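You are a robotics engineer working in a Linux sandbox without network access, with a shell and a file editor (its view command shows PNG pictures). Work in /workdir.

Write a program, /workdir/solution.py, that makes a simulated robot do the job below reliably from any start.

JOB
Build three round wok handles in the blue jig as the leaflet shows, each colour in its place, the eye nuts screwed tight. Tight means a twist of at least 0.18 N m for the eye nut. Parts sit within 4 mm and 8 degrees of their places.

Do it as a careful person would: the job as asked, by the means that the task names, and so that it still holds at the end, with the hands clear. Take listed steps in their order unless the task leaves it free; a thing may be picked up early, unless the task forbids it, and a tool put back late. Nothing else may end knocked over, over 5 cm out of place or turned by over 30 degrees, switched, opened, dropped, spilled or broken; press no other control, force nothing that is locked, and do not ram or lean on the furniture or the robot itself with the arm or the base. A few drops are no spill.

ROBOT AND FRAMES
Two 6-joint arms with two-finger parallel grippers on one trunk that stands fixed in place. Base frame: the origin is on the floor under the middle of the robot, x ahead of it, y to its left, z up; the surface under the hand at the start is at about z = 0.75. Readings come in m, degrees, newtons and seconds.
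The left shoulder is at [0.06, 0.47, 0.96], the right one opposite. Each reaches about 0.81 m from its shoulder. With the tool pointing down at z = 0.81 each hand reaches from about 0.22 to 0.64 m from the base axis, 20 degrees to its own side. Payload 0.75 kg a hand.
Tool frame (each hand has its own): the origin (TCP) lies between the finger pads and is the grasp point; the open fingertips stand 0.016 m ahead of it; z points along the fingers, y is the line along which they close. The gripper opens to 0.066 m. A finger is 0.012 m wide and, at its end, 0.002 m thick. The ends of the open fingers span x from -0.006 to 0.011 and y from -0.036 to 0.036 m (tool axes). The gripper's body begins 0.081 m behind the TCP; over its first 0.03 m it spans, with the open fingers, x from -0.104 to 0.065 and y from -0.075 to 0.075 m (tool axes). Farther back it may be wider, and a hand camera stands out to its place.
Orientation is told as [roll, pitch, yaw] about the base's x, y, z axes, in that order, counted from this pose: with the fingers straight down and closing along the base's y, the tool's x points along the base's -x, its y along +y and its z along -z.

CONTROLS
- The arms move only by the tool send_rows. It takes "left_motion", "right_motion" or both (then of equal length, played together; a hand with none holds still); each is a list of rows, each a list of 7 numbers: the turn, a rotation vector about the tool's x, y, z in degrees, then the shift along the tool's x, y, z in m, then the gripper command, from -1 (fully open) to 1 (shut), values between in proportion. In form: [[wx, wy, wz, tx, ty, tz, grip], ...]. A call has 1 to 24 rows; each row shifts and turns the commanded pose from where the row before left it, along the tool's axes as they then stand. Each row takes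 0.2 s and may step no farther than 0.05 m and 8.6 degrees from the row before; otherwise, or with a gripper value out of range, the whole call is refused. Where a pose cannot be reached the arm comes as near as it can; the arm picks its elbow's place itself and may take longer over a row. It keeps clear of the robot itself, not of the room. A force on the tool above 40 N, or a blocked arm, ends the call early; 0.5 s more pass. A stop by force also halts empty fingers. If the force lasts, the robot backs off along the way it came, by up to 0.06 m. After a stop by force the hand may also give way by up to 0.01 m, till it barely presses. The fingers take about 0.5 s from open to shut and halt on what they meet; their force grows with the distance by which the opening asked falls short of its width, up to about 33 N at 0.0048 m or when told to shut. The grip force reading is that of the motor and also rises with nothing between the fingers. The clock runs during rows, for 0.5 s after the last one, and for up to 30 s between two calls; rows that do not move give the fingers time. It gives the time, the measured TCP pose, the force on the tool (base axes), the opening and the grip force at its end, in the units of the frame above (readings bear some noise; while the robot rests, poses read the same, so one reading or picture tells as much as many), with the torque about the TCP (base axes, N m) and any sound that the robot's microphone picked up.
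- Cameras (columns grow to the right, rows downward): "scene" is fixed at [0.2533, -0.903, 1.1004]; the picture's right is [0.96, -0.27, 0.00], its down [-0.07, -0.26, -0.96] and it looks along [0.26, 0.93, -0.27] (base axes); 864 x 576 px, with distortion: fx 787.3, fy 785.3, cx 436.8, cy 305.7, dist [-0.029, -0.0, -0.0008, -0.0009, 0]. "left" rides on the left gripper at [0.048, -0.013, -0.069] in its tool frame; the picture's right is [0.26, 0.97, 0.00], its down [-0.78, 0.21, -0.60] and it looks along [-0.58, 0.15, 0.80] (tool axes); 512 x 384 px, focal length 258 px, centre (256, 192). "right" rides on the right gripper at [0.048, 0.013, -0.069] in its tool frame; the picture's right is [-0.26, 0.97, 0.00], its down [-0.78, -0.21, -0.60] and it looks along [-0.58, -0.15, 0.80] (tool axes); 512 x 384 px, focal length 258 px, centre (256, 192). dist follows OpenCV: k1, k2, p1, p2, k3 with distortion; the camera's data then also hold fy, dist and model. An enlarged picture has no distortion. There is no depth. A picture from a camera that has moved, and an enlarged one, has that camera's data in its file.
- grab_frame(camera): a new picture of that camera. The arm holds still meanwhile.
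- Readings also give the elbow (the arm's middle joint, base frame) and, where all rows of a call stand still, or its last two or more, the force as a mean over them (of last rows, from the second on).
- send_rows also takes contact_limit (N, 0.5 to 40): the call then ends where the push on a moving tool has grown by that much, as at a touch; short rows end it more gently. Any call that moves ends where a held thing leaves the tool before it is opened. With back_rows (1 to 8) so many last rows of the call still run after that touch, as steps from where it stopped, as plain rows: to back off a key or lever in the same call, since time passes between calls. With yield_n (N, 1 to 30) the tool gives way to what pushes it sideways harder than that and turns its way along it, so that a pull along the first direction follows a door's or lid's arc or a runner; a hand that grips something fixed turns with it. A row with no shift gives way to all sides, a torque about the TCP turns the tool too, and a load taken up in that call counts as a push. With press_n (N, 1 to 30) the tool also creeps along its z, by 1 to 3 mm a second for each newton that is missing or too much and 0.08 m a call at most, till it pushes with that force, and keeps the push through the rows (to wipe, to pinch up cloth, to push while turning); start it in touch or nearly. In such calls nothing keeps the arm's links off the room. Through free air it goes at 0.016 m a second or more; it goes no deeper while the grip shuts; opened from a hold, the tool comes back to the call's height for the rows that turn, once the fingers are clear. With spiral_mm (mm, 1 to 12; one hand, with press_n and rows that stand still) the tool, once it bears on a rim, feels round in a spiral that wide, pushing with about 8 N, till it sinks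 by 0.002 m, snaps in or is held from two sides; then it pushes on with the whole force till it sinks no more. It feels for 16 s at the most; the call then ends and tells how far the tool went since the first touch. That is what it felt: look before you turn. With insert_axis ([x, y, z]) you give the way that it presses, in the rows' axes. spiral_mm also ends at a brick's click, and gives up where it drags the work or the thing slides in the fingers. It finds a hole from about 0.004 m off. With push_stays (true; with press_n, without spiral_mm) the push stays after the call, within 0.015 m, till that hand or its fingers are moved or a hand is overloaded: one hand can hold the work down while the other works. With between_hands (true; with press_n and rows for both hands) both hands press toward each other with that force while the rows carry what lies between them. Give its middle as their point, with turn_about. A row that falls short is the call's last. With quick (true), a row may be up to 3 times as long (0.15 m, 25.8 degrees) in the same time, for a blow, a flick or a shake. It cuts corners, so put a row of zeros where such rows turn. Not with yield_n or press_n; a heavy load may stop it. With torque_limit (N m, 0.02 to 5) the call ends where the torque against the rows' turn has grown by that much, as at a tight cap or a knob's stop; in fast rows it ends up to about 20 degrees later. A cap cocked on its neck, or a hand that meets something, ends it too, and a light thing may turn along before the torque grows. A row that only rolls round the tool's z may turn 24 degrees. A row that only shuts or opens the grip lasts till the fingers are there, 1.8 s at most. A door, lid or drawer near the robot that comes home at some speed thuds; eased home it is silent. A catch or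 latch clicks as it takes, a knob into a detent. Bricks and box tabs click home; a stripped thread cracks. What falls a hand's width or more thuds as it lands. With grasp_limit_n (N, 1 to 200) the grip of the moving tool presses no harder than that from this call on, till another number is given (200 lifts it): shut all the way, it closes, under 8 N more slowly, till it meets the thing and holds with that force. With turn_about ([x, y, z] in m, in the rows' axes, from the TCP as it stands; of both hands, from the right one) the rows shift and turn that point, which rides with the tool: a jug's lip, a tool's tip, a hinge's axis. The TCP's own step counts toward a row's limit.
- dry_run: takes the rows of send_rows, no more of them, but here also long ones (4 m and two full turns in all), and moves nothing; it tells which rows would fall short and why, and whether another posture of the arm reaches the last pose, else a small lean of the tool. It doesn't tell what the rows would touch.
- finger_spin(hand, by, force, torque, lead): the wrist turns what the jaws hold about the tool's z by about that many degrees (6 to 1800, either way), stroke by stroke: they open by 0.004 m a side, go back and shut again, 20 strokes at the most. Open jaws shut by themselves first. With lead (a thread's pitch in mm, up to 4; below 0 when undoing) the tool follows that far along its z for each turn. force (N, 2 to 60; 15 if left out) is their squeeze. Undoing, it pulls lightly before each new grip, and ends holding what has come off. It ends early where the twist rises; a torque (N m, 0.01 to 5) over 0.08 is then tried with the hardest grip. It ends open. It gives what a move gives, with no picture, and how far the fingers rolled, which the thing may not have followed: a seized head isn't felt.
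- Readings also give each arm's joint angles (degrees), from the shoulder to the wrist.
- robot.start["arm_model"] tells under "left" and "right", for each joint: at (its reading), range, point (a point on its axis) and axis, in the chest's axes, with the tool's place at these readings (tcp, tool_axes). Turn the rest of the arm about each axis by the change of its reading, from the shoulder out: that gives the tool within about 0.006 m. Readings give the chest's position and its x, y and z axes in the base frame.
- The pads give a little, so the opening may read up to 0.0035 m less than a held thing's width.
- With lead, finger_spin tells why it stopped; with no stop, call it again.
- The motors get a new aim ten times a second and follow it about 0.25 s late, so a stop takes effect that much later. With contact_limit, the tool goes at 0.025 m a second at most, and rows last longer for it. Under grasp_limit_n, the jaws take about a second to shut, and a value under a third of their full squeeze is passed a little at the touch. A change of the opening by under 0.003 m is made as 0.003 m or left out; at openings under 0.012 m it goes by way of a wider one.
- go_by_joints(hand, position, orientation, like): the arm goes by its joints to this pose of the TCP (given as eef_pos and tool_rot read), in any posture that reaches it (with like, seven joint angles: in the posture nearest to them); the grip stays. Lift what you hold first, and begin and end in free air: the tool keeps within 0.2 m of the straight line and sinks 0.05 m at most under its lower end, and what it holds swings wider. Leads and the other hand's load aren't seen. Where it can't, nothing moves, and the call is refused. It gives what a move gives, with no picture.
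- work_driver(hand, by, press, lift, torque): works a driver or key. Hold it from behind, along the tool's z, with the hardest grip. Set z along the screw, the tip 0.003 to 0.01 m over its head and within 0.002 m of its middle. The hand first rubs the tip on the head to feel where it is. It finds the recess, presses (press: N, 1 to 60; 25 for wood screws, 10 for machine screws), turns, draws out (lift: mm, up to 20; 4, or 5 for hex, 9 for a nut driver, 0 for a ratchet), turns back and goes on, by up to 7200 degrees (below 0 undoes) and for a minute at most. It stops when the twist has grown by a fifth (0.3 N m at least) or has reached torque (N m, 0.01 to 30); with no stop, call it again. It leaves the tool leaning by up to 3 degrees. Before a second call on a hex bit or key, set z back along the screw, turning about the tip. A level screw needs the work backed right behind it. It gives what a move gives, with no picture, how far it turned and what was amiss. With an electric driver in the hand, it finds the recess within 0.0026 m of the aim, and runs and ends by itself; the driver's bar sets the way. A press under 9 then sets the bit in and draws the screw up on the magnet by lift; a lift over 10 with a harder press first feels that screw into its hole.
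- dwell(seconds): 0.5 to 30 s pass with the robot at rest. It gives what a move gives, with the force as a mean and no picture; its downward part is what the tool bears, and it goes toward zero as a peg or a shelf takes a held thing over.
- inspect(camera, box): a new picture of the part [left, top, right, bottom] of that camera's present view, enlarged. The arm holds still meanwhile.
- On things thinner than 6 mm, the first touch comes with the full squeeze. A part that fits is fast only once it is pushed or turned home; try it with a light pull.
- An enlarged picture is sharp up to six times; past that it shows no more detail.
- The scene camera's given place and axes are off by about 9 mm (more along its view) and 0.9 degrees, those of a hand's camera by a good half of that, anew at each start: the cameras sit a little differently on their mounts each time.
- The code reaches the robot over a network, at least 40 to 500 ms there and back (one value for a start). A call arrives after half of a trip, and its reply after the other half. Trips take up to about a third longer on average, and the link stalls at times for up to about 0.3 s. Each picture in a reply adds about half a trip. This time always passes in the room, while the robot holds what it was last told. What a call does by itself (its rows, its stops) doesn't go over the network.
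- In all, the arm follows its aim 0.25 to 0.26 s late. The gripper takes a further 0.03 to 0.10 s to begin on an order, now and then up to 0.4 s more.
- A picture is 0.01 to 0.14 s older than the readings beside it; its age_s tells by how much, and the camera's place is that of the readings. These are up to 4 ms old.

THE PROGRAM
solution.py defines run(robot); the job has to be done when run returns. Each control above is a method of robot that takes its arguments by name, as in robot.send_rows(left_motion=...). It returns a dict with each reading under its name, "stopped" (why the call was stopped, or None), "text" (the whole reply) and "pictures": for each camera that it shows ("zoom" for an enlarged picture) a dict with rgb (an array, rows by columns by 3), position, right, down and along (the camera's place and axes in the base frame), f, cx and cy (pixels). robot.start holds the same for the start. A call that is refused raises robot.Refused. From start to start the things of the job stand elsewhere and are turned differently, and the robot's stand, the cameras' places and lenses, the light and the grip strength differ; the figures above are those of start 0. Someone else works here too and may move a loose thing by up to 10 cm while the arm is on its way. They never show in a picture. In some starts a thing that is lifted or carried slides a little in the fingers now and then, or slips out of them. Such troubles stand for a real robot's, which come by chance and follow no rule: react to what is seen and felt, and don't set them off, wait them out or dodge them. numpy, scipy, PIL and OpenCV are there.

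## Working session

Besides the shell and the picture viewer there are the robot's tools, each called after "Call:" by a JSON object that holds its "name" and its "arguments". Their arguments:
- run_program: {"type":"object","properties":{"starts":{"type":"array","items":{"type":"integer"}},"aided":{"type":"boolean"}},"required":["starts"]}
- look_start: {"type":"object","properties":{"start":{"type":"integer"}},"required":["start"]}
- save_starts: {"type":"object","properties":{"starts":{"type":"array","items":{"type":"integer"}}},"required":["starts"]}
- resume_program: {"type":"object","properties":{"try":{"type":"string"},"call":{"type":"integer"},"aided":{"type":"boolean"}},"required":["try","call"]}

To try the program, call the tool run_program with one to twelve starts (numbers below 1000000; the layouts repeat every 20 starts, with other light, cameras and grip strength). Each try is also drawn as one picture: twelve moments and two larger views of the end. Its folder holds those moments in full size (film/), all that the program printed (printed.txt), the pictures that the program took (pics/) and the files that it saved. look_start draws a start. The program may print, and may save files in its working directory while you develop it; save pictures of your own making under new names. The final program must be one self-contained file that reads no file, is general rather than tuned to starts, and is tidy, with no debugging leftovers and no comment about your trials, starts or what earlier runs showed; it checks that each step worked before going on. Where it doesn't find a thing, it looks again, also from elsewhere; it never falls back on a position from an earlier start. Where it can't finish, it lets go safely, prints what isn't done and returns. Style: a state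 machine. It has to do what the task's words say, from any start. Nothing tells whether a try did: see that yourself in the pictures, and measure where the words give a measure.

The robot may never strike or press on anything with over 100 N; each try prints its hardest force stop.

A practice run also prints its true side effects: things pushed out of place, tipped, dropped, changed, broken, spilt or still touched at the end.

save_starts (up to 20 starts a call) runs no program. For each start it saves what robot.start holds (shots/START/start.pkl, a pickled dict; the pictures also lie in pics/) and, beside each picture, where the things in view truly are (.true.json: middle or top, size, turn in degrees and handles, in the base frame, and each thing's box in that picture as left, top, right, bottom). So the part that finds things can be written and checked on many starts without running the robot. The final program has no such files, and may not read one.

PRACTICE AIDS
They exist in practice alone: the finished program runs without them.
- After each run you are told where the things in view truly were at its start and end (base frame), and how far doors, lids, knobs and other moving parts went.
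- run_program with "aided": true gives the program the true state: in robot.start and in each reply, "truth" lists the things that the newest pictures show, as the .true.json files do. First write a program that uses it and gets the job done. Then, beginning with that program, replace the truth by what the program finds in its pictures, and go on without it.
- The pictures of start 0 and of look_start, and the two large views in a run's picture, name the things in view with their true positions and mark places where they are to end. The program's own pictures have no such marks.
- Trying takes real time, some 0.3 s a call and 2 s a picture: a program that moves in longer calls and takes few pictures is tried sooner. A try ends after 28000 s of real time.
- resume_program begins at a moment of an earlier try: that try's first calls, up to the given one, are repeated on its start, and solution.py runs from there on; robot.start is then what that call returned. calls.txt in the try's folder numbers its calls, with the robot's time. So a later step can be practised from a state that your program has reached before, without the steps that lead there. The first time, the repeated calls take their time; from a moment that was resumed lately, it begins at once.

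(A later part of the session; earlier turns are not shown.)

```bash
cd /workdir && cat src/a_geo.py src/b_shapes.py src/c_view.py
```

```text
"""Builds three round wok handles in the blue jig, as the leaflet shows."""
from collections import namedtuple
from itertools import combinations, product

import cv2
import numpy as np
from scipy.optimize import least_squares
from scipy.spatial import ConvexHull
from scipy.spatial.transform import Rotation

MM = 1e-3
DEG = np.pi / 180
TABLE = 0.75
UP = np.array([0.0, 0.0, 1.0])
FINGERS_DOWN = np.diag([-1.0, 1.0, -1.0])


# ---------------------------------------------------------------- geometry

def turn(vector):
    return cv2.Rodrigues(np.asarray(vector, float))[0]


def turn_vector(matrix):
    return Rotation.from_matrix(matrix).as_rotvec()


def frame(place=(0, 0, 0), axes=None):
    pose = np.eye(4)
    pose[:3, 3] = place
    if axes is not None:
        pose[:3, :3] = axes
    return pose


def frame_from_columns(place, columns):
    return frame(place, Rotation.from_matrix(np.transpose(columns)).as_matrix())


def inverse(pose):
    return frame(-pose[:3, :3].T @ pose[:3, 3], pose[:3, :3].T)


def nudge(six):
    return frame(six[:3], turn(six[3:6]))


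def moved(pose, shift):
    return frame(shift) @ pose


def apply(pose, points):
    return np.asarray(points) @ pose[:3, :3].T + pose[:3, 3]


def unit(vectors):
    return vectors / np.maximum(np.linalg.norm(vectors, axis=-1, keepdims=True), 1e-12)


def difference(start, end):
    """Shift and turn, in base axes, that lead from one pose to the other."""
    return np.r_[end[:3, 3] - start[:3, 3], turn_vector(end[:3, :3] @ start[:3, :3].T)]


def alike(first, second, shift, angle):
    step = abs(difference(first, second))
    return step[:3].max() < shift and step[3:].max() < angle


def between(start, end, share):
    step = difference(start, end) * share
    return frame(start[:3, 3] + step[:3], turn(step[3:]) @ start[:3, :3])


def steps_needed(start, end, shift, angle):
    step = difference(start, end)
    return max(1, int(np.ceil(max(np.linalg.norm(step[:3]) / shift, np.linalg.norm(step[3:]) / angle))))


def heading(angle):
    return np.array([np.cos(angle), np.sin(angle), 0.0])


def yaw_of(pose):
    return np.arctan2(pose[1, 0], pose[0, 0])


def hand_axes(azimuth, lean):
    """Fingers down, leaning toward the azimuth, and closing along a level line."""
    return turn(UP * azimuth) @ turn([0, -lean, 0]) @ FINGERS_DOWN


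def wrapped(angle, period=2 * np.pi):
    return (angle + period / 2) % period - period / 2


def jaw_heading(pose):
    """The level direction of the plane between the jaws."""
    return np.arctan2(-pose[0, 1], pose[1, 1])


def roll_into_plane(pose, yaw):
    """The roll, from a little back to most of a half turn on, that lines the jaws up with an upright plane."""
    along_x, along_y, _ = heading(yaw + np.pi / 2) @ pose[:3, :3]
    return wrapped(np.arctan2(-along_x, along_y) - 60 * DEG, np.pi) + 60 * DEG


def level_distance(a, b):
    return np.linalg.norm(np.asarray(a)[..., :2] - np.asarray(b)[..., :2], axis=-1)


# ---------------------------------------------------------------- shapes
# A shape gives the edges that an eye at a given place sees, as points and tangents. Sizes are written in mm.

SIGHT_STEPS = np.r_[0.3, 0.6, 1, 1.5, 2:12, 12:70:2.5] * MM


def line(start, end, spacing):
    count = max(1, int(round(np.linalg.norm(end - start) / spacing)))
    shares = (np.arange(count)[:, None] + 0.5) / count
    return start + shares * (end - start), np.tile(unit(end - start), (count, 1))


def circle(radius, centre, spacing):
    a = np.linspace(0, 2 * np.pi, max(8, int(2 * np.pi * radius / spacing)), endpoint=False)
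    return centre + radius * np.c_[np.cos(a), np.sin(a), 0 * a], np.c_[-np.sin(a), np.cos(a), 0 * a]


def corners(half_x, half_y, centre):
    return centre + np.array([(-1, -1, 0), (1, -1, 0), (1, 1, 0), (-1, 1, 0)]) * (half_x, half_y, 0)


def rectangle(half_x, half_y, centre, spacing):
    points = corners(half_x, half_y, centre)
    return [line(a, b, spacing) for a, b in zip(points, np.roll(points, 1, 0))]


def box(half_x, half_y, height, spacing):
    uprights = [line(foot, foot + UP * height, spacing) for foot in corners(half_x, half_y, 0)]
    return rectangle(half_x, half_y, 0, spacing) + rectangle(half_x, half_y, UP * height, spacing) + uprights


class Shape:
    def edges(self, eye, spacing):
        raise NotImplementedError

    def contains(self, points):
        return np.zeros(points.shape[:-1], bool)

    def hides(self, points, eye):
        return self.contains(points[:, None] + SIGHT_STEPS[:, None] * unit(eye - points)[:, None]).any(1)

    def outline(self, eye, spacing):
        points, tangents = map(np.vstack, zip(*self.edges(eye, spacing)))
        seen = ~self.hides(points, eye)
        return points[seen], tangents[seen]


class Turned(Shape):
    """A round body: its profile as (radius, height) from the foot up, and the circles that show as edges.

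    The bulk is a profile that holds the whole body. The body looks the same after each turn by its period."""
    period = 0

    def __init__(self, profile, circles, bulk=None):
        self.profile, self.circles, bulk = (np.array(v, float).reshape(-1, 2) * MM for v in (profile, circles, bulk or profile))
        self.radius, self.height = np.vstack([bulk, self.circles]).max(0)
        self.middle_height = min(self.height, 0.06) / 2
        levels = np.vstack([bulk] + [line(a, b, 8 * MM)[0] for a, b in zip(bulk, bulk[1:])])
        self.skin = np.vstack([circle(radius, UP * height, 8 * MM)[0] for radius, height in levels])

    def contains(self, points):
        heights = self.profile[:, 1] + np.arange(len(self.profile)) * 1e-8
        radii = np.interp(points[..., 2], heights, self.profile[:, 0], left=0, right=0)
        return np.hypot(points[..., 0], points[..., 1]) < radii - 0.06 * MM

    def edges(self, eye, spacing):
        found = [circle(radius, UP * height, spacing) for radius, height in self.circles]
        for (r0, z0), (r1, z1) in zip(self.profile, self.profile[1:]):
            if z1 - z0 < 1.2 * MM:
                continue
            cosine = (r0 + (r1 - r0) / (z1 - z0) * (eye[2] - z0)) / max(np.hypot(*eye[:2]), 1e-9)
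            for side in (-1, 1) if abs(cosine) < 1 else ():
                out = heading(np.arctan2(eye[1], eye[0]) + side * np.arccos(cosine))
                found.append(line(out * r0 + UP * z0, out * r1 + UP * z1, spacing))
        return found


class SocketRod(Turned):
    """A square foot, a collar and a long shank."""
    period, half_foot, chamfer, foot = np.pi / 2, 7.67 * MM, 2 * MM, 22 * MM

    def __init__(self):
        super().__init__([(11, 22), (11, 35), (3, 35), (3, 158.8), (1.8, 160)], [(11, 22), (11, 35), (3, 158.8)],
                         [(11.3, 0), (11.3, 35), (3, 35), (3, 160)])

    def contains(self, points):
        half = np.array([self.half_foot, self.half_foot, self.foot / 2])
        return super().contains(points) | (abs(points - UP * half[2]) < half - 0.06 * MM).all(-1)

    def edges(self, eye, spacing):
        foot = box(self.half_foot, self.half_foot, self.foot - self.chamfer, spacing)
        return super().edges(eye, spacing) + [(points + UP * self.chamfer, tangents) for points, tangents in foot]


class EyeNut(Turned):
    """A collar with a ring on top; the ring lies in the x-z plane."""
    period, ring, tube, eye_height = np.pi, 12 * MM, 2.5 * MM, 25.5 * MM

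    def __init__(self):
        collar = [(9, 0), (9, 10.7), (8.2, 13.5)]
        super().__init__(collar, collar, [(9, 0), (9, 12), (14.5, 21), (14.5, 30), (7, 40)])

    def contains(self, points):
        off_ring = np.hypot(np.hypot(points[..., 0], points[..., 2] - self.eye_height) - self.ring, points[..., 1])
        return super().contains(points) | (off_ring < self.tube - 0.15 * MM)

    def edges(self, eye, spacing):
        points, tangents = (v[:, [0, 2, 1]] for v in circle(self.ring, 0, spacing))
        points = points + UP * self.eye_height
        across = unit(np.cross(tangents, eye - points)) * self.tube
        return super().edges(eye, spacing) + [(points + across, tangents), (points - across, tangents)]


class Mouth(Shape):
    """The rim of one of the jig's pockets."""
    half = 8.4 * MM

    def edges(self, eye, spacing):
        return rectangle(self.half, self.half, 0, spacing)


class JigBlock(Shape):
    half_x, half_y, height, floor, pitch = np.array([32, 125, 25.7, 6, 85]) * MM
    dot, dot_radius = np.array([-20, 113, 25.7]) * MM, 6 * MM

    def hull(self):
        return np.vstack([corners(self.half_x, self.half_y, UP * z) for z in (0, self.height)])

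    def mouth(self, place):
        return np.array([0, (1 - place) * self.pitch, self.height])

    def skin(self):
        across, along = np.meshgrid(np.linspace(-1, 1, 7) * self.half_x, np.linspace(-1, 1, 29) * (self.half_y + 0.02))
        return np.vstack([np.c_[across.ravel(), along.ravel(), np.full(across.size, z)] for z in (self.height / 2, self.height)])

    def contains(self, points):
        return (abs(points) < np.array([self.half_x, self.half_y, self.height]) - 0.1 * MM).all(-1)

    def edges(self, eye, spacing):
        found = box(self.half_x, self.half_y, self.height, 2 * spacing) + [circle(self.dot_radius, self.dot, spacing)]
        for place in range(3):
            found += rectangle(Mouth.half, Mouth.half, self.mouth(place), spacing)
        return found


class Fingers(Shape):
    """Both fingers, in the tool's frame."""
    SHARP = [[(8.3, 0, 15.7), (-1.5, 0, 15.7)], [(-1.5, 0, 15.7), (-15.7, 4, -25)], [(8.3, 2.2, 15.7), (15.6, 17.7, -20)]]
    BULK = [[(8.3, 0, 15.7), (-1.5, 0, 15.7), (8.3, 2.2, 15.7), (-27, 5, -55), (23, 5, -55), (23, 34, -55), (-27, 34, -55)],
            [(25, 3, -30), (25, 26, -30), (28, 3, -42), (28, 34, -42), (15, 3, -60), (15, 34, -60)]]

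    def __init__(self, width):
        self.width = width

    def both(self, groups):
        return [(np.array(g) * MM + (0, self.width / 2, 0)) * (1, side, 1) for g in groups for side in (-1, 1)]

    def edges(self, eye, spacing):
        return [line(a + 0.07 * (b - a), b - 0.07 * (b - a), np.linalg.norm(b - a) / 16) for a, b in self.both(self.SHARP)]


JIG, MOUTH, ROD, NUT = JigBlock(), Mouth(), SocketRod(), EyeNut()
TIP = Turned([(3, -45), (3, -1.2), (1.8, 0)], [(3, -12.2), (1.8, 0)])
GUARD = Turned([(20, 0), (20, 2.2), (15.7, 2.2), (15.7, 11.5)], [(20, 0), (20, 2.2), (15.7, 2.2), (15.7, 11.5), (4.8, 12)])
LONG = Turned([(13.9, 0), (15.2, 15.5), (15.7, 31), (15.2, 46.5), (13.9, 62)], [(13.9, 0), (13.9, 62), (4.8, 62)])
BAND = Turned([(15.2, 0), (15.7, 0.5), (15.7, 11.5)], [(15.7, 0.5), (15.7, 11.5), (4.8, 12)])
END = Turned([(14.75, 0), (15.7, 10), (15.45, 17), (14.6, 23), (13.1, 27), (10.3, 30)], [(14.75, 0), (10.3, 30), (4.8, 30)])
CROWN = Turned([(r, z - 39) for r, z in END.profile / MM] + [(3, -9), (3, -1.2), (1.8, 0)], [(10.3, -9), (4.8, -9), (1.8, 0)])


# ---------------------------------------------------------------- pictures

class View:
    """A picture of a hand's camera, with the arm's joint angles and opening at that moment."""

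    def __init__(self, picture, arm, joints, width):
        self.arm, self.joints, self.width = arm, joints, width
        self.focal, self.centre = picture["f"], np.array([picture["cx"], picture["cy"]]) - 0.5
        self.rgb = np.asarray(picture["rgb"])
        logs = np.log(self.rgb.astype(np.float32) + 25)
        tones = np.dstack([logs.mean(2), 1.5 * (logs[..., 0] - logs[..., 1]), 1.5 * (logs[..., 1] - logs[..., 2])])
        tones = cv2.GaussianBlur(tones, (0, 0), 0.9)
        self.slopes = [cv2.Sobel(tones, -1, 1, 0, scale=1 / 8), cv2.Sobel(tones, -1, 0, 1, scale=1 / 8)]
        self.free = np.ones(self.rgb.shape[:2], np.uint8)
        self.maps, self.camera = None, arm.camera(joints)

    def project(self, points):
        """Pixels of points that are given in the camera's frame."""
        return self.focal * points[..., :2] / np.maximum(points[..., 2:], 2 * MM) + self.centre

    def pixels(self, points):
        return self.project(apply(inverse(self.camera), points))

    def on_level(self, pixels, height):
        camera = self.camera
        rays = np.c_[(pixels - self.centre) / self.focal, np.ones(len(pixels))] @ camera[:3, :3].T
        return camera[:3, 3] + rays * (height - camera[2, 3]) / np.minimum(rays[:, 2:], -1e-3)

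    def patch(self, points, margin=0):
        """Mask of the hull of points that are given in the camera's frame."""
        hull = cv2.convexHull(np.clip(self.project(points), -2e4, 2e4).round().astype(np.int32))
        mask = cv2.fillConvexPoly(np.zeros_like(self.free), hull, 1)
        return cv2.polylines(mask, [hull], True, 1, 2 * margin + 1)

    def leave_out(self, points, margin=2):
        """Disregards the part of the picture that the hull of these points covers."""
        self.free = self.free & (1 - self.patch(apply(inverse(self.camera), points), margin + int(self.focal / 150)))

    def leave_out_fingers(self, tool, width):
        for points in Fingers(width).both(Fingers.BULK):
            self.leave_out(apply(tool, points))

    def shows(self, pixels):
        rows, columns = self.free.shape
        inside = ((pixels > 3) & (pixels < (columns - 4, rows - 4))).all(-1)
        whole = pixels[inside].round().astype(int)
        inside[inside] = self.free[whole[:, 1], whole[:, 0]] > 0
        return inside

    def slope_along(self, pixels, directions):
        """How fast brightness and colour change at these pixels along these directions."""
        u, v = pixels[..., 0].astype(np.float32), pixels[..., 1].astype(np.float32)
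        return sum(cv2.remap(self.slopes[k], u, v, cv2.INTER_LINEAR) * directions[..., k, None] for k in (0, 1))

    def edge_maps(self):
        """For each of eight directions, how clearly an edge across it lies near each pixel (0 to 255)."""
        if self.maps is None:
            self.maps = []
            for cosine, sine, _ in map(heading, np.arange(8) * np.pi / 8):
                across = np.linalg.norm(self.slopes[0] * cosine + self.slopes[1] * sine, axis=2)
                along = np.linalg.norm(self.slopes[1] * cosine - self.slopes[0] * sine, axis=2)
                clear = np.maximum(across - along, 0)
                clear = cv2.dilate(np.uint8(255 * clear / (clear + 0.02)), np.ones((3, 3)))
                self.maps.append(cv2.GaussianBlur(clear, (0, 0), 1))
            self.maps = np.array(self.maps)
        return self.maps

    def colour_at(self, points):
        pixels = self.pixels(points)
        whole = pixels[self.shows(pixels)].round().astype(int)
        return np.median(self.rgb[whole[:, 1], whole[:, 0]], axis=0) + 5.0 if len(whole) else np.full(3, np.nan)

    def blue(self):
        """Mask of what has the jig's colour, judged against the table."""
        logs = np.log(cv2.GaussianBlur(self.rgb, (0, 0), 1.2).astype(np.float32) + 8)
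        coolness = logs[..., 2] - logs[..., 0]
        return (coolness > np.percentile(coolness[self.free > 0], 20) + 0.53).astype(np.uint8) * self.free


Sight = namedtuple("Sight", "view shape pose")
Fit = namedtuple("Fit", "values support spread")


def contour(sight, apart=4):
    """The shape's visible edge points, with their pixels and their normals in the picture."""
    view, shape, pose = sight
    spacing = apart * max(np.linalg.norm(pose[:3, 3]), 0.05) / view.focal
    points, tangents = shape.outline(inverse(pose)[:3, 3], spacing)
    ahead = apply(pose, points)
    pixels = view.project(ahead)
    shown = view.shows(pixels) & (ahead[:, 2] > 0.02)
    along = unit(view.project(apply(pose, points + 0.1 * MM * tangents)) - pixels)[shown]
    return points[shown], pixels[shown], np.c_[along[:, 1], -along[:, 0]]


def direction_bins(normals):
    return (np.arctan2(normals[..., 1], normals[..., 0]) * 8 / np.pi).round().astype(int) % 8


def best_shift(sight, reach):
    """The shift across the line of sight, of up to reach m, that lays the shape best on the picture's edges."""
    view, _, pose = sight
    points, pixels, normals = contour(sight)
    if len(points) < 4:
        return np.zeros(3)
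    metres = np.median(apply(pose, points)[:, 2]) / view.focal
    span = int(reach / metres) + 1
    maps = np.pad(np.where(view.free, view.edge_maps(), np.uint8(40)), ((0, 0), (span, span), (span, span)), constant_values=40)
    votes = np.zeros((2 * span + 1, 2 * span + 1), np.float32)
    for (u, v), direction in zip(pixels.round().astype(int), direction_bins(normals)):
        votes += maps[direction, v:v + 2 * span + 1, u:u + 2 * span + 1]
    offsets = np.arange(-span, span + 1) ** 2 / span ** 2
    return np.r_[np.subtract(cv2.minMaxLoc(votes * (1 - 0.12 * (offsets + offsets[:, None])))[3], span) * metres, 0]


def nearest_edges(view, pixels, normals, reach):
    """How far along each normal the best edge lies, and how clear that edge is (0 to 1)."""
    offsets = np.arange(-np.ceil(2.5 * reach) - 1, np.ceil(2.5 * reach) + 1.1, 0.5)
    probes = pixels[:, None] + offsets[:, None] * normals[:, None]
    beside = 1.3 * np.c_[-normals[:, 1], normals[:, 0]][:, None]
    strength = np.linalg.norm(sum(view.slope_along(probes + k * beside, normals[:, None]) for k in (-1, 0, 1)), axis=2) / 3
    peak = np.zeros(strength.shape, bool)
    peak[:, 1:-1] = (strength[:, 1:-1] >= strength[:, :-2]) & (strength[:, 1:-1] > strength[:, 2:])
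    merit = peak * strength ** 2.5 / (strength ** 2 + 0.02 ** 2) * np.exp(-0.5 * (offsets / reach) ** 2)
    rows, best = np.arange(len(pixels)), np.clip(merit.argmax(1), 1, len(offsets) - 2)
    before, top, after = (strength[rows, best + k] for k in (-1, 0, 1))
    fine = np.clip(0.5 * (before - after) / np.minimum(before - 2 * top + after, -1e-9), -0.5, 0.5)
    return offsets[best] + 0.5 * fine, peak[rows, best] * top ** 2 / (top ** 2 + 0.015 ** 2)


def fit_edges(model, doubt, start=None, reaches=(6, 4, 3, 2, 1.5, 1.2, 1, 1)):
    """Finds the values for which the sights that model(values) gives lie on the pictures' edges.

    The values are expected to be zero, give or take their doubt. The result tells for each sight
    which share of its outline the picture bears out (not a number where it is out of view)."""
    doubt = np.array(doubt, float)
    scaled = np.zeros(len(doubt)) if start is None else start / doubt
    for reach in reaches:
        sights = model(scaled * doubt)
        marks = [contour(sight) for sight in sights]
        used = [k for k, mark in enumerate(marks) if len(mark[0]) > 3]
        if not used:
            return Fit(scaled * doubt, np.full(len(sights), np.nan), doubt)
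        offsets, clarity = map(np.concatenate, zip(*[nearest_edges(sights[k].view, *marks[k][1:], reach) for k in used]))

        def drift(values):
            now = model(values * doubt)
            return np.concatenate([((now[k].view.project(apply(now[k].pose, marks[k][0])) - marks[k][1]) * marks[k][2]).sum(1)
                                   for k in used])

        slopes = np.stack([drift(scaled + 1e-3 * axis) * 1e3 for axis in np.eye(len(doubt))], 1)
        step = np.zeros(len(doubt))
        for _ in range(4):
            weights = clarity / (1 + ((slopes @ step - offsets) / (0.6 * reach)) ** 2) / (2 * reach) ** 2
            normal = slopes.T @ (weights[:, None] * slopes) + np.eye(len(doubt))
            step = np.linalg.solve(normal, slopes.T @ (weights * offsets) - scaled)
        scaled = scaled + step
    borne_out = clarity * np.exp(-0.5 * ((slopes @ step - offsets) / 0.8) ** 2)
    support = np.full(len(sights), np.nan)
    support[used] = [part.mean() for part in np.split(borne_out, np.cumsum([len(marks[k][0]) for k in used])[:-1])]
    return Fit(scaled * doubt, support, np.sqrt(np.diag(np.linalg.inv(normal))) * doubt)


def sighting(view, shape, guess, reach, tilt=0.3 * DEG, spin=1e-5, depth=2 * MM):
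    """The pose of a shape that one picture shows within reach of the guess, and its support."""
    to_camera = inverse(view.camera)
    pose = moved(to_camera @ guess, best_shift(Sight(view, shape, to_camera @ guess), reach))
    fit = fit_edges(lambda values: [Sight(view, shape, moved(pose, values[:3]) @ frame(axes=turn(values[3:])))],
                    [2 * MM, 2 * MM, depth, tilt, tilt, spin], reaches=(5, 4, 3, 2, 1.5, 1.2, 1))
    pose = moved(pose, fit.values[:3]) @ frame(axes=turn(fit.values[3:]))
    return view.camera @ pose, np.nan_to_num(fit.support[0])
```

```bash
cd /workdir && cat src/d_arm.py src/e_calib.py src/dbg.py src/xl.py src/x9.py
```

```text
# ---------------------------------------------------------------- arms

class Trouble(Exception):
    """A step did not work out."""


class Arm:
    """One arm with its hand's camera. Poses are true ones: the readings, corrected by the calibration."""
    JOINTS = [0, 1, 3, 4, 5, 6]
    LEAD = np.array([0.06, 0.95, 0.18, 0.08, 0.08, 0.08]) * DEG
    WEIGHTS = np.array([1, 1, 1, 0.2, 0.2, 0.2])
    OPENING, EASY_STRETCH, FULL_STRETCH = 0.066, 0.568, 0.596

    def __init__(self, robot, side):
        self.robot, self.side = robot, side
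        model, chest = robot.start["arm_model"][side], np.array(robot.start["chest position"])
        self.rest = np.radians(model["at"])[self.JOINTS]
        self.limits = np.radians(model["range"])[self.JOINTS]
        self.axes = unit(np.array(model["axis"])[self.JOINTS])
        self.pivots = np.array(model["point"])[self.JOINTS] + chest
        self.rest_pose = frame_from_columns(np.array(model["tcp"]) + chest, model["tool_axes"])
        self.shoulder = self.pivots[1]
        self.told_mount = inverse(self.rest_pose) @ self.told_camera(robot.start["pictures"][side])
        self.mount, self.offsets = self.told_mount, np.zeros(6)
        picture = robot.start["pictures"][side]
        self.focal, self.centre, self.size = picture["f"], (picture["cx"], picture["cy"]), np.shape(picture["rgb"])[1::-1]
        self.lead, self.grip = np.zeros(6), -1.0
        self.note(robot.start)

    @staticmethod
    def told_camera(picture):
        return frame_from_columns(picture["position"], [picture["right"], picture["down"], picture["along"]])

    def chain(self, joints, with_slopes=False):
        """The tool's pose at these joint angles and, if asked for, how it moves with each of them."""
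        pose, axes, pivots = np.eye(4), [], []
        for axis, pivot, angle in zip(self.axes, self.pivots, joints - self.rest):
            axes.append(pose[:3, :3] @ axis)
            pivots.append(apply(pose, pivot))
            swing = turn(axis * angle)
            pose = pose @ frame(pivot - swing @ pivot, swing)
        pose = pose @ self.rest_pose
        if not with_slopes:
            return pose
        return pose, np.vstack([np.cross(axes, pose[:3, 3] - np.array(pivots)).T, np.transpose(axes)])

    def solve(self, goal, joints, rounds=25, damping=1e-6):
        for _ in range(rounds):
            pose, slopes = self.chain(joints, True)
            slopes = slopes * self.WEIGHTS[:, None]
            step = np.linalg.solve(slopes.T @ slopes + damping * np.eye(6), slopes.T @ (difference(pose, goal) * self.WEIGHTS))
            joints = joints + step * min(1, 0.3 / max(abs(step).max(), 1e-9))
            if abs(step).max() < 1e-5:
                break
        return joints

    def note(self, reply):
        told = frame(reply[self.side + "_eef_pos"],
                     Rotation.from_euler("xyz", reply[self.side + "_tool_rot"], degrees=True).as_matrix() @ FINGERS_DOWN)
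        self.joints = self.solve(told, np.radians(reply[self.side + "_joint angles"])[self.JOINTS], 1, 0.015)
        self.width = reply[self.side + "_gripper_width"]
        self.reply = reply

    @property
    def pose(self):
        return self.chain(self.joints + self.offsets)

    def camera(self, joints):
        return self.chain(joints + self.offsets) @ self.mount

    def bearing(self, point):
        return np.arctan2(point[1] - self.shoulder[1], point[0] - self.shoulder[0])

    def stretch(self, pose):
        """Distance from the shoulder to the wrist when the tool has this pose."""
        return np.linalg.norm(apply(pose, (0, 0, -0.2)) - self.shoulder)

    def posture(self, pose):
        """Joint angles for a pose, with the elbow up and the wrist bent down."""
        swing = wrapped(self.bearing(pose[:3, 3]) - self.bearing(self.rest_pose[:3, 3])) * self.axes[0][2]
        return self.solve(pose, np.array([self.rest[0] + swing, 0.5, 1.2, 0, 1.0, 0]), 40)

    def can_take(self, pose, bend=14 * DEG, stretch=FULL_STRETCH):
        if self.stretch(pose) > stretch:
            return False
        joints = self.posture(pose)
        return (abs(difference(self.chain(joints), pose)).max() < 1e-3 and joints[4] > bend and abs(joints[3]) < 80 * DEG
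                and (joints > self.limits[:, 0] + 0.1).all() and (joints < self.limits[:, 1] - 0.1).all())

    def can_pass(self, poses):
        """Whether the arm can go through these closely spaced poses without straightening its wrist or winding it up."""
        joints = self.joints + self.offsets
        least_bend = min(4 * DEG, joints[4] - DEG)
        for pose in poses:
            joints = self.solve(pose, joints, 4)
            if joints[4] < least_bend or (joints < self.limits[:, 0] - 0.1).any() or (joints > self.limits[:, 1] + 0.1).any():
                return False
        return True

    def rows(self, start, end):
        count = steps_needed(start, end, 0.048, 8.3 * DEG)
        poses = [between(start, end, k / count) for k in range(count + 1)]
        steps = [inverse(a) @ b for a, b in zip(poses, poses[1:])]
        return [[*np.degrees(turn_vector(s[:3, :3])).tolist(), *s[:3, 3].tolist(), self.grip] for s in steps]

    def send(self, rows, **options):
        for first in range(0, len(rows), 24):
            self.note(self.robot.send_rows(**{self.side + "_motion": rows[first:first + 24]}, **options))
            if self.reply["stopped"]:
                break
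        return self.reply["stopped"]

    def follow(self, path, **options):
        """Plays a list of joint angles, and tells why it was stopped, if it was.

        Friction lets a joint follow only when its command leads it. So a lead is added in the
        direction of travel, and taken off at the end lest the joint creep on."""
        at, lead, commands = self.joints, self.lead, [self.joints + self.lead]
        for joints in path:
            moving = abs(joints - at) > 0.08 * self.LEAD
            at, lead = np.where(moving, joints, at), np.where(moving, np.sign(joints - at) * self.LEAD, lead)
            commands.append(at + lead)
        poses = [self.chain(joints) for joints in commands + [at + lead, at]]
        stopped = self.send([row for a, b in zip(poses, poses[1:]) for row in self.rows(a, b)], **options)
        self.lead = lead if stopped else np.zeros(6)
        return stopped

    def go(self, *goals, pace=0.04, **options):
        """Moves in straight lines through the goals, easing in and out, by at most so many m a row."""
        path, pose, joints = [], self.pose, self.joints + self.offsets
        for goal in goals:
            count = steps_needed(pose, goal, pace / 1.5, 5 * DEG) + 2
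            for share in np.arange(1, count + 1) / count:
                joints = self.solve(between(pose, goal, share ** 2 * (3 - 2 * share)), joints)
                path.append(joints - self.offsets)
            pose = goal
        return self.follow(path, **options)

    def dipped(self, depth):
        """The joint angles with the tool that much lower by a turn of the shoulder alone."""
        slopes = self.chain(self.joints + self.offsets, True)[1]
        return self.joints - np.eye(6)[1] * depth / slopes[2, 1]

    def dip(self, depth, **options):
        """Lowers the tool by the shoulder alone: the other joints stay stuck, so it does not wander."""
        count = int(abs(depth) / (1.5 * MM)) + 2
        return self.follow([self.dipped(depth * (k + 1) / count) for k in range(count)], **options)

    def sink(self, height, push=12 * MM):
        """Dips to that height and tells whether it got there before the command led by so much."""
        excess = 0
        while (wanted := self.pose[2, 3] - height) > 1.5 * MM:
            if excess > push:
                self.lead = self.dipped(excess) - self.joints
                return False
            self.dip(wanted)
            excess += max(self.pose[2, 3] - height, 0)
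        return True

    def settle(self, goal, across, along, load=np.eye(4), tries=5):
        """Corrects the place of the tool, or of its load, till it is that near the goal, level and in height."""
        for attempt in range(tries):
            miss = difference(self.pose @ load, goal)
            if np.hypot(*miss[:2]) < across and abs(miss[2]) < along and (attempt or abs(miss[3:]).max() < DEG):
                break
            self.go(goal @ inverse(load))

    def roll(self, angle, **options):
        """Turns the tool about its own axis by the last joint alone."""
        count = int(abs(angle) / (22 * DEG)) + 1
        return self.send([[0, 0, angle / DEG / count, 0, 0, 0, self.grip]] * count, **options)

    def rolled(self, pose):
        """How far the tool is turned about its own axis from that pose: from a quarter turn back to three forward."""
        return wrapped(yaw_of(inverse(pose) @ self.pose) - np.pi / 2) + np.pi / 2

    def twist(self):
        """The torque that the tool exerts about its own axis."""
        return -self.pose[:3, 2] @ self.reply[self.side + "_moment"]

    def unwind(self):
        self.follow([self.joints * (1, 1, 1, 1, 1, 0)])

    def relax(self):
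        """Takes the command back to where the arm is, so that it no longer pushes."""
        self.follow([])

    def shut(self):
        self.grip = 1.0
        self.send([[0, 0, 0, 0, 0, 0, self.grip]] * 3)

    def set_jaws(self, width, **options):
        grip, self.grip = self.grip, float(np.clip(1 - 2 * width / self.OPENING, -1, 1))
        if grip != self.grip:
            self.send([[0, 0, 0, 0, 0, 0, self.grip]] * 2, **options)

    def look(self, point=None, zoom=1):
        """A picture of this hand's camera, enlarged around a point if one is given."""
        if point is None:
            picture = self.robot.grab_frame(camera=self.side)["pictures"][self.side]
        else:
            ahead = apply(inverse(self.camera(self.joints)), point)
            half = np.divide(self.size, 2 * zoom)
            middle = np.clip(self.focal * ahead[:2] / ahead[2] + self.centre, half, self.size - half)
            picture = self.robot.inspect(camera=self.side, box=np.r_[middle - half, middle + half].round(1).tolist())["pictures"]["zoom"]
        joints = self.solve(self.told_camera(picture) @ inverse(self.told_mount), self.joints, 2, 1e-4)
        view = View(picture, self, joints, self.width)
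        view.leave_out_fingers(self.chain(joints + self.offsets), self.width)
        return view

    def viewing(self, point, axes, distance, above_centre=0.0):
        """The tool's pose, with these axes, from which the camera sees the point that far away."""
        sight = axes @ self.mount[:3, :3] @ (0, -np.sin(above_centre), np.cos(above_centre))
        return frame(point - sight * distance - axes @ self.mount[:3, 3], axes)


# ---------------------------------------------------------------- calibration

MOUNT_DOUBT = np.array([5 * MM] * 3 + [0.4 * DEG] * 3)
OFFSET_DOUBT = np.array([1.5, 1.5, 1.5, 3, 3, 3]) * DEG


def find_mount(arm, views):
    """Sets where the camera truly sits on the hand from its pictures of the fingers, and tells whether that worked."""
    def model(values):
        return [Sight(view, Fingers(view.width), inverse(arm.told_mount @ nudge(values))) for view in views]

    for view in views:
        view.free[:] = 1
    starts = [np.r_[np.array([u, v, 0]) * 5 * MM, 0, 0, 0] for u in (0, -1, 1) for v in (0, -1, 1)]
    best = max((fit_edges(model, MOUNT_DOUBT, start, (14, 10, 8, 6, 4, 3, 2, 1.5, 1, 1)) for start in starts),
               key=lambda fit: np.nanmean(fit.support))
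    arm.mount = arm.told_mount @ nudge(best.values)
    say('  mount', best.values[:3] * 1e3, best.values[3:] / DEG, best.support)
    return np.nanmean(best.support) > 0.6


def jig_in_view(view, guess):
    """The jig's pose in the camera's frame and its support, starting from a rough pose in the base frame."""
    margin, tries = 52, []
    votes = cv2.resize(np.float32(2.0 * view.blue() - view.free), None, fx=0.5, fy=0.5, interpolation=cv2.INTER_AREA)
    for roll in np.arange(-9, 10, 3) * DEG:
        pose = inverse(view.camera) @ guess
        pose = frame(pose[:3, 3], turn(unit(pose[:3, 3]) * roll) @ pose[:3, :3])
        hull = cv2.convexHull(((view.project(apply(pose, JIG.hull())) + margin) / 2).round().astype(np.int32))
        canvas = cv2.fillConvexPoly(np.zeros(np.add(votes.shape, margin), np.float32), hull, 1.0)
        _, overlap, _, spot = cv2.minMaxLoc(cv2.matchTemplate(canvas, votes, cv2.TM_CCORR))
        shift = (margin - 2 * np.array(spot)) * pose[2, 3] / view.focal
        tries.append((overlap, moved(pose, (*shift, 0))))
    rough, best = max(tries, key=lambda entry: entry[0])[1], (None, 0)
    for slide in np.array([0, -10, 10, -20, 20]) * MM:
        fit = fit_edges(lambda values: [Sight(view, JIG, rough @ nudge(values))], [10 * MM] * 3 + [3 * DEG] * 3,
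                        np.eye(6)[1] * slide, (8, 6, 5, 4, 3, 2, 1.5, 1, 1))
        if fit.support[0] > best[1]:
            best = rough @ nudge(fit.values), fit.support[0]
        if best[1] > 0.8:
            break
    return best


def find_jig(views):
    """A rough pose of the jig, its y axis toward the yellow dot, or None."""
    found = []
    for view in views:
        count, labels, stats, _ = cv2.connectedComponentsWithStats(cv2.morphologyEx(view.blue(), cv2.MORPH_CLOSE, np.ones((5, 5))))
        for label in np.flatnonzero(stats[1:, cv2.CC_STAT_AREA] > 1500) + 1:
            points = view.on_level(np.argwhere(labels == label)[::5, ::-1], TABLE + JIG.height / 2)[:, :2]
            variances, directions = np.linalg.eigh(np.cov(points.T))
            if abs(np.sqrt(3 * variances[1]) - JIG.half_y) > 0.025 or variances[0] > 0.03 ** 2:
                continue
            for along in (directions[:, 1], -directions[:, 1]):
                guess = frame((*points.mean(0), TABLE), turn(UP * np.arctan2(-along[0], along[1])))
                pose, support = jig_in_view(view, guess)
                if support > 0.6:
                    pose = view.camera @ pose
                    red, _, blue = view.colour_at(apply(pose, circle(2 * MM, JIG.dot, MM)[0]))
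                    if red > 1.3 * blue:
                        found.append((support, frame((*pose[:2, 3], TABLE), turn(UP * np.arctan2(-pose[0, 1], pose[1, 1])))))
    return max(found, key=lambda entry: entry[0])[1] if found else None


def calibrate(arms, views, rough_jig):
    """Sets each arm's joint offsets from its views of the jig, and returns the jig's pose."""
    def adopt(values):
        for k, arm in enumerate(arms):
            arm.offsets = values[4 + 6 * k:][:6]
        for view in views:
            view.camera = view.arm.camera(view.joints)
        return moved(rough_jig, values[:3]) @ frame(axes=turn(UP * values[3]))

    def misses(scaled):
        jig = adopt(scaled * doubt)
        gaps = [view.pixels(apply(jig, points)) - pixels for view, points, pixels in sighted]
        return np.r_[np.vstack(gaps).ravel() / 2, scaled]

    doubt = np.r_[0.03, 0.03, 0.3 * MM, 5 * DEG, np.tile(OFFSET_DOUBT, len(arms))]
    values = np.zeros(len(doubt))
    for _ in range(2):
        jig, sighted = adopt(values), []
        for view in views:
            if view.shows(view.pixels(apply(jig, JIG.hull()))).sum() >= 4:
                pose, support = jig_in_view(view, jig)
                if support > 0.65:
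                    sighted.append((view, *contour(Sight(view, JIG, pose), 20)[:2]))
        if min(sum(entry[0].arm is arm for entry in sighted) for arm in arms) < 3:
            return None
        values = least_squares(misses, values / doubt, loss="soft_l1", max_nfev=20).x * doubt
        say('  calib', [sum(entry[0].arm is arm for entry in sighted) for arm in arms], values[:3] * 1e3, values[3:] / DEG, 'rms', np.sqrt(np.mean(misses(values / doubt) ** 2)) * 2)
    return adopt(values)




# ======== development only
import pickle, time, sys, os
np.set_printoptions(precision=2, suppress=True, linewidth=200)
LOG = []
_OUT = None
NCALL = [0]
def say(*a):
    global _OUT
    if _OUT is None: _OUT = open('out.txt', 'w')
    _OUT.write('[%d] ' % NCALL[0] + ' '.join(str(x) for x in a) + '\n'); _OUT.flush()
def jpg(rgb): return cv2.imencode('.jpg', np.asarray(rgb), [1, 97, cv2.IMWRITE_JPEG_SAMPLING_FACTOR, cv2.IMWRITE_JPEG_SAMPLING_FACTOR_444])[1]
class Spy:
    def __init__(s, robot): s._r = robot; s.start = robot.start; s.Refused = robot.Refused; s.truth = {}; s.npic = 0; s.dumped = 0
    def __getattr__(s, name):
        f = getattr(s._r, name)
        def call(**kw):
            r = f(**kw); NCALL[0] += 1
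            if r.get('stopped'): say('STOP', name, r['stopped'])
            if r.get('truth'): s.last_truth = r['truth']
            if 'heard' in r['text']: say('HEARD', r['text'].split('heard')[1][:60])
            LOG.append(dict(kind='call', n=NCALL[0], name=name, kw=kw, r={k: v for k, v in r.items() if k != 'pictures'}))
            return r
        return call
_vinit = View.__init__
def _v(self, picture, arm, joints, width):
    _vinit(self, picture, arm, joints, width); self.n = NCALL[0]
    if RECORD: LOG.append(dict(kind='pic', n=NCALL[0], side=arm.side, joints=joints.copy(), width=width, pic={**picture, 'rgb': jpg(picture['rgb'])}, offsets=arm.offsets.copy(), mount=arm.mount.copy()))
RECORD = True
View.__init__ = _v
def dump(robot=None):
    pickle.dump(dict(log=LOG, start={k: v for k, v in robot.start.items()} if robot else None), open('log.pkl', 'wb'))
def draw(view, sights, scale=1, gamma=.7):
    im = cv2.resize((255 * (view.rgb[..., ::-1] / 255.) ** gamma).astype(np.uint8), None, fx=scale, fy=scale, interpolation=cv2.INTER_CUBIC)
    for c in cv2.findContours(view.free, cv2.RETR_LIST, cv2.CHAIN_APPROX_SIMPLE)[0]: cv2.polylines(im, [(c * scale).astype(np.int32)], True, (255, 0, 255), 1)
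    for s in sights:
        if s.view is view:
            for u in contour(s, 5)[1]: cv2.circle(im, tuple(((u + .5) * scale * 16 - 8).round().astype(int).tolist()), 10, (0, 255, 0), -1, cv2.LINE_AA, 4)
    cv2.putText(im, str(getattr(view, 'n', '')), (4, 16), 0, .5, (0, 0, 255), 1)
    return im
def note(view, items, name='v'):
    if RECORD: cv2.imwrite('%04d_%s.jpg' % (view.n, name), draw(view, [Sight(view, s, inverse(view.camera) @ T) for s, T in items]))
import json, glob, traceback
def truth(st):
    T = {}
    for f in glob.glob(f'/workdir/shots/{st%20}/pics/*.true.json'):
        for t in json.load(open(f))['things']: T[t['name'], tuple(t['centre'])] = t
    return list(T.values())
def tr(robot, name, near):
    ts = [t for t in getattr(robot, 'last_truth', []) if name in t['name']]
    ts = sorted(ts, key=lambda t: level_distance(t['centre'], near))
    return [(t['centre'], t['yaw'], t['tilt'], t['foot_top_z']) for t in ts[:1]]
def plain(o):
    if isinstance(o, Spy): return ('@robot',)
    if isinstance(o, View): return None
    if isinstance(o, Kind): return ('@kind', o.name)
    if isinstance(o, Move): return ('@move', [plain(x) for x in o])
    if isinstance(o, Grip): return ('@grip', list(o))
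    if isinstance(o, Post): return ('@post', [plain(x) for x in o])
    if isinstance(o, (Arm, Part)): return ('@ref', id(o))
    if isinstance(o, list): return [plain(x) for x in o]
    if isinstance(o, dict): return {k: plain(v) for k, v in o.items() if k not in ('pictures', 'truth')}
    return o
STATES = {}
def snapshot(b, name):
    objs = b.arms + b.parts
    import copy
    STATES[NCALL[0]] = copy.deepcopy(dict(state=name, b=plain(b.__dict__), objs={id(o): (type(o).__name__, plain(o.__dict__)) for o in objs}))
    pickle.dump(STATES, open('states.pkl', 'wb'))
def restore(robot, run, call):
    S = pickle.load(open(glob.glob(f'/workdir/runs/{run}*')[0] + '/states.pkl', 'rb'))[call]; NCALL[0] = call
    objs = {i: object.__new__(globals()[t]) for i, (t, d) in S['objs'].items()}
    def live(o):
        if isinstance(o, tuple) and o and isinstance(o[0], str) and o[0][0] == '@':
            return robot if o[0] == '@robot' else next(k for k in LEAFLET if k.name == o[1]) if o[0] == '@kind' else (Move(*map(live, o[1])) if len(o[1]) == 6 else NO_MOVE) if o[0] == '@move' else Post(*map(live, o[1])) if o[0] == '@post' else Grip(*o[1]) if o[0] == '@grip' else objs[o[1]]
        if isinstance(o, list): return [live(x) for x in o]
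        if isinstance(o, dict): return {k: live(v) for k, v in o.items()}
        return o
    for i, (t, d) in S['objs'].items(): objs[i].__dict__.update(live(d))
    b = object.__new__(Builder); b.__dict__.update(begun=True, searches=0, twisted=False); b.__dict__.update(live(S['b']))
    return b, getattr(b, S['state'], None)
def drive(b, state, until=None):
    while state is not None:
        snapshot(b, state.__name__); m = b.move
        if state.__name__ == until: break
        if state.__name__ not in ('screw', 'wind_back', 'grasp', 'align', 'insert', 'verify', 'plan', 'carry'):
            tool = m.part.pose @ m.grip.pose if state.__name__ == 'approach' else None
            say(state.__name__, *((m.arm.side, m.part, 'to', m.place, 'lean %.0f az %.0f cost %.1f' % (np.arccos(-tool[2, 2]) / DEG, jaw_heading(tool) / DEG, m.cost), m.part.foot, 't', max(a.reply['clock'] for a in b.arms)) if state.__name__ == 'approach' else ()))
        state = b.step(state)
        if b.robot.dumped < NCALL[0] - 150: dump(b.robot); b.robot.dumped = NCALL[0]
def run(robot):
    robot = Spy(robot)
    try: run2(robot)
    except Exception: say(traceback.format_exc())
    finally: dump(robot)
def from_truth2(robot, st):
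    b = Builder(robot); b.jig, poses, b.fixtures, b.order, cal = pickle.load(open(f'/workdir/dev/stock{st}.pkl', 'rb')); b.begun = True
    for p, T in zip(b.parts, poses): p.pose = T
    for a, (o, m) in zip(b.arms, cal): a.offsets, a.mount = o, m
    return b
def run2(robot):
    b = Builder(robot); drive(b, b.study_fingers); say('end', b.arms[0].reply['clock'], time.process_time())
```

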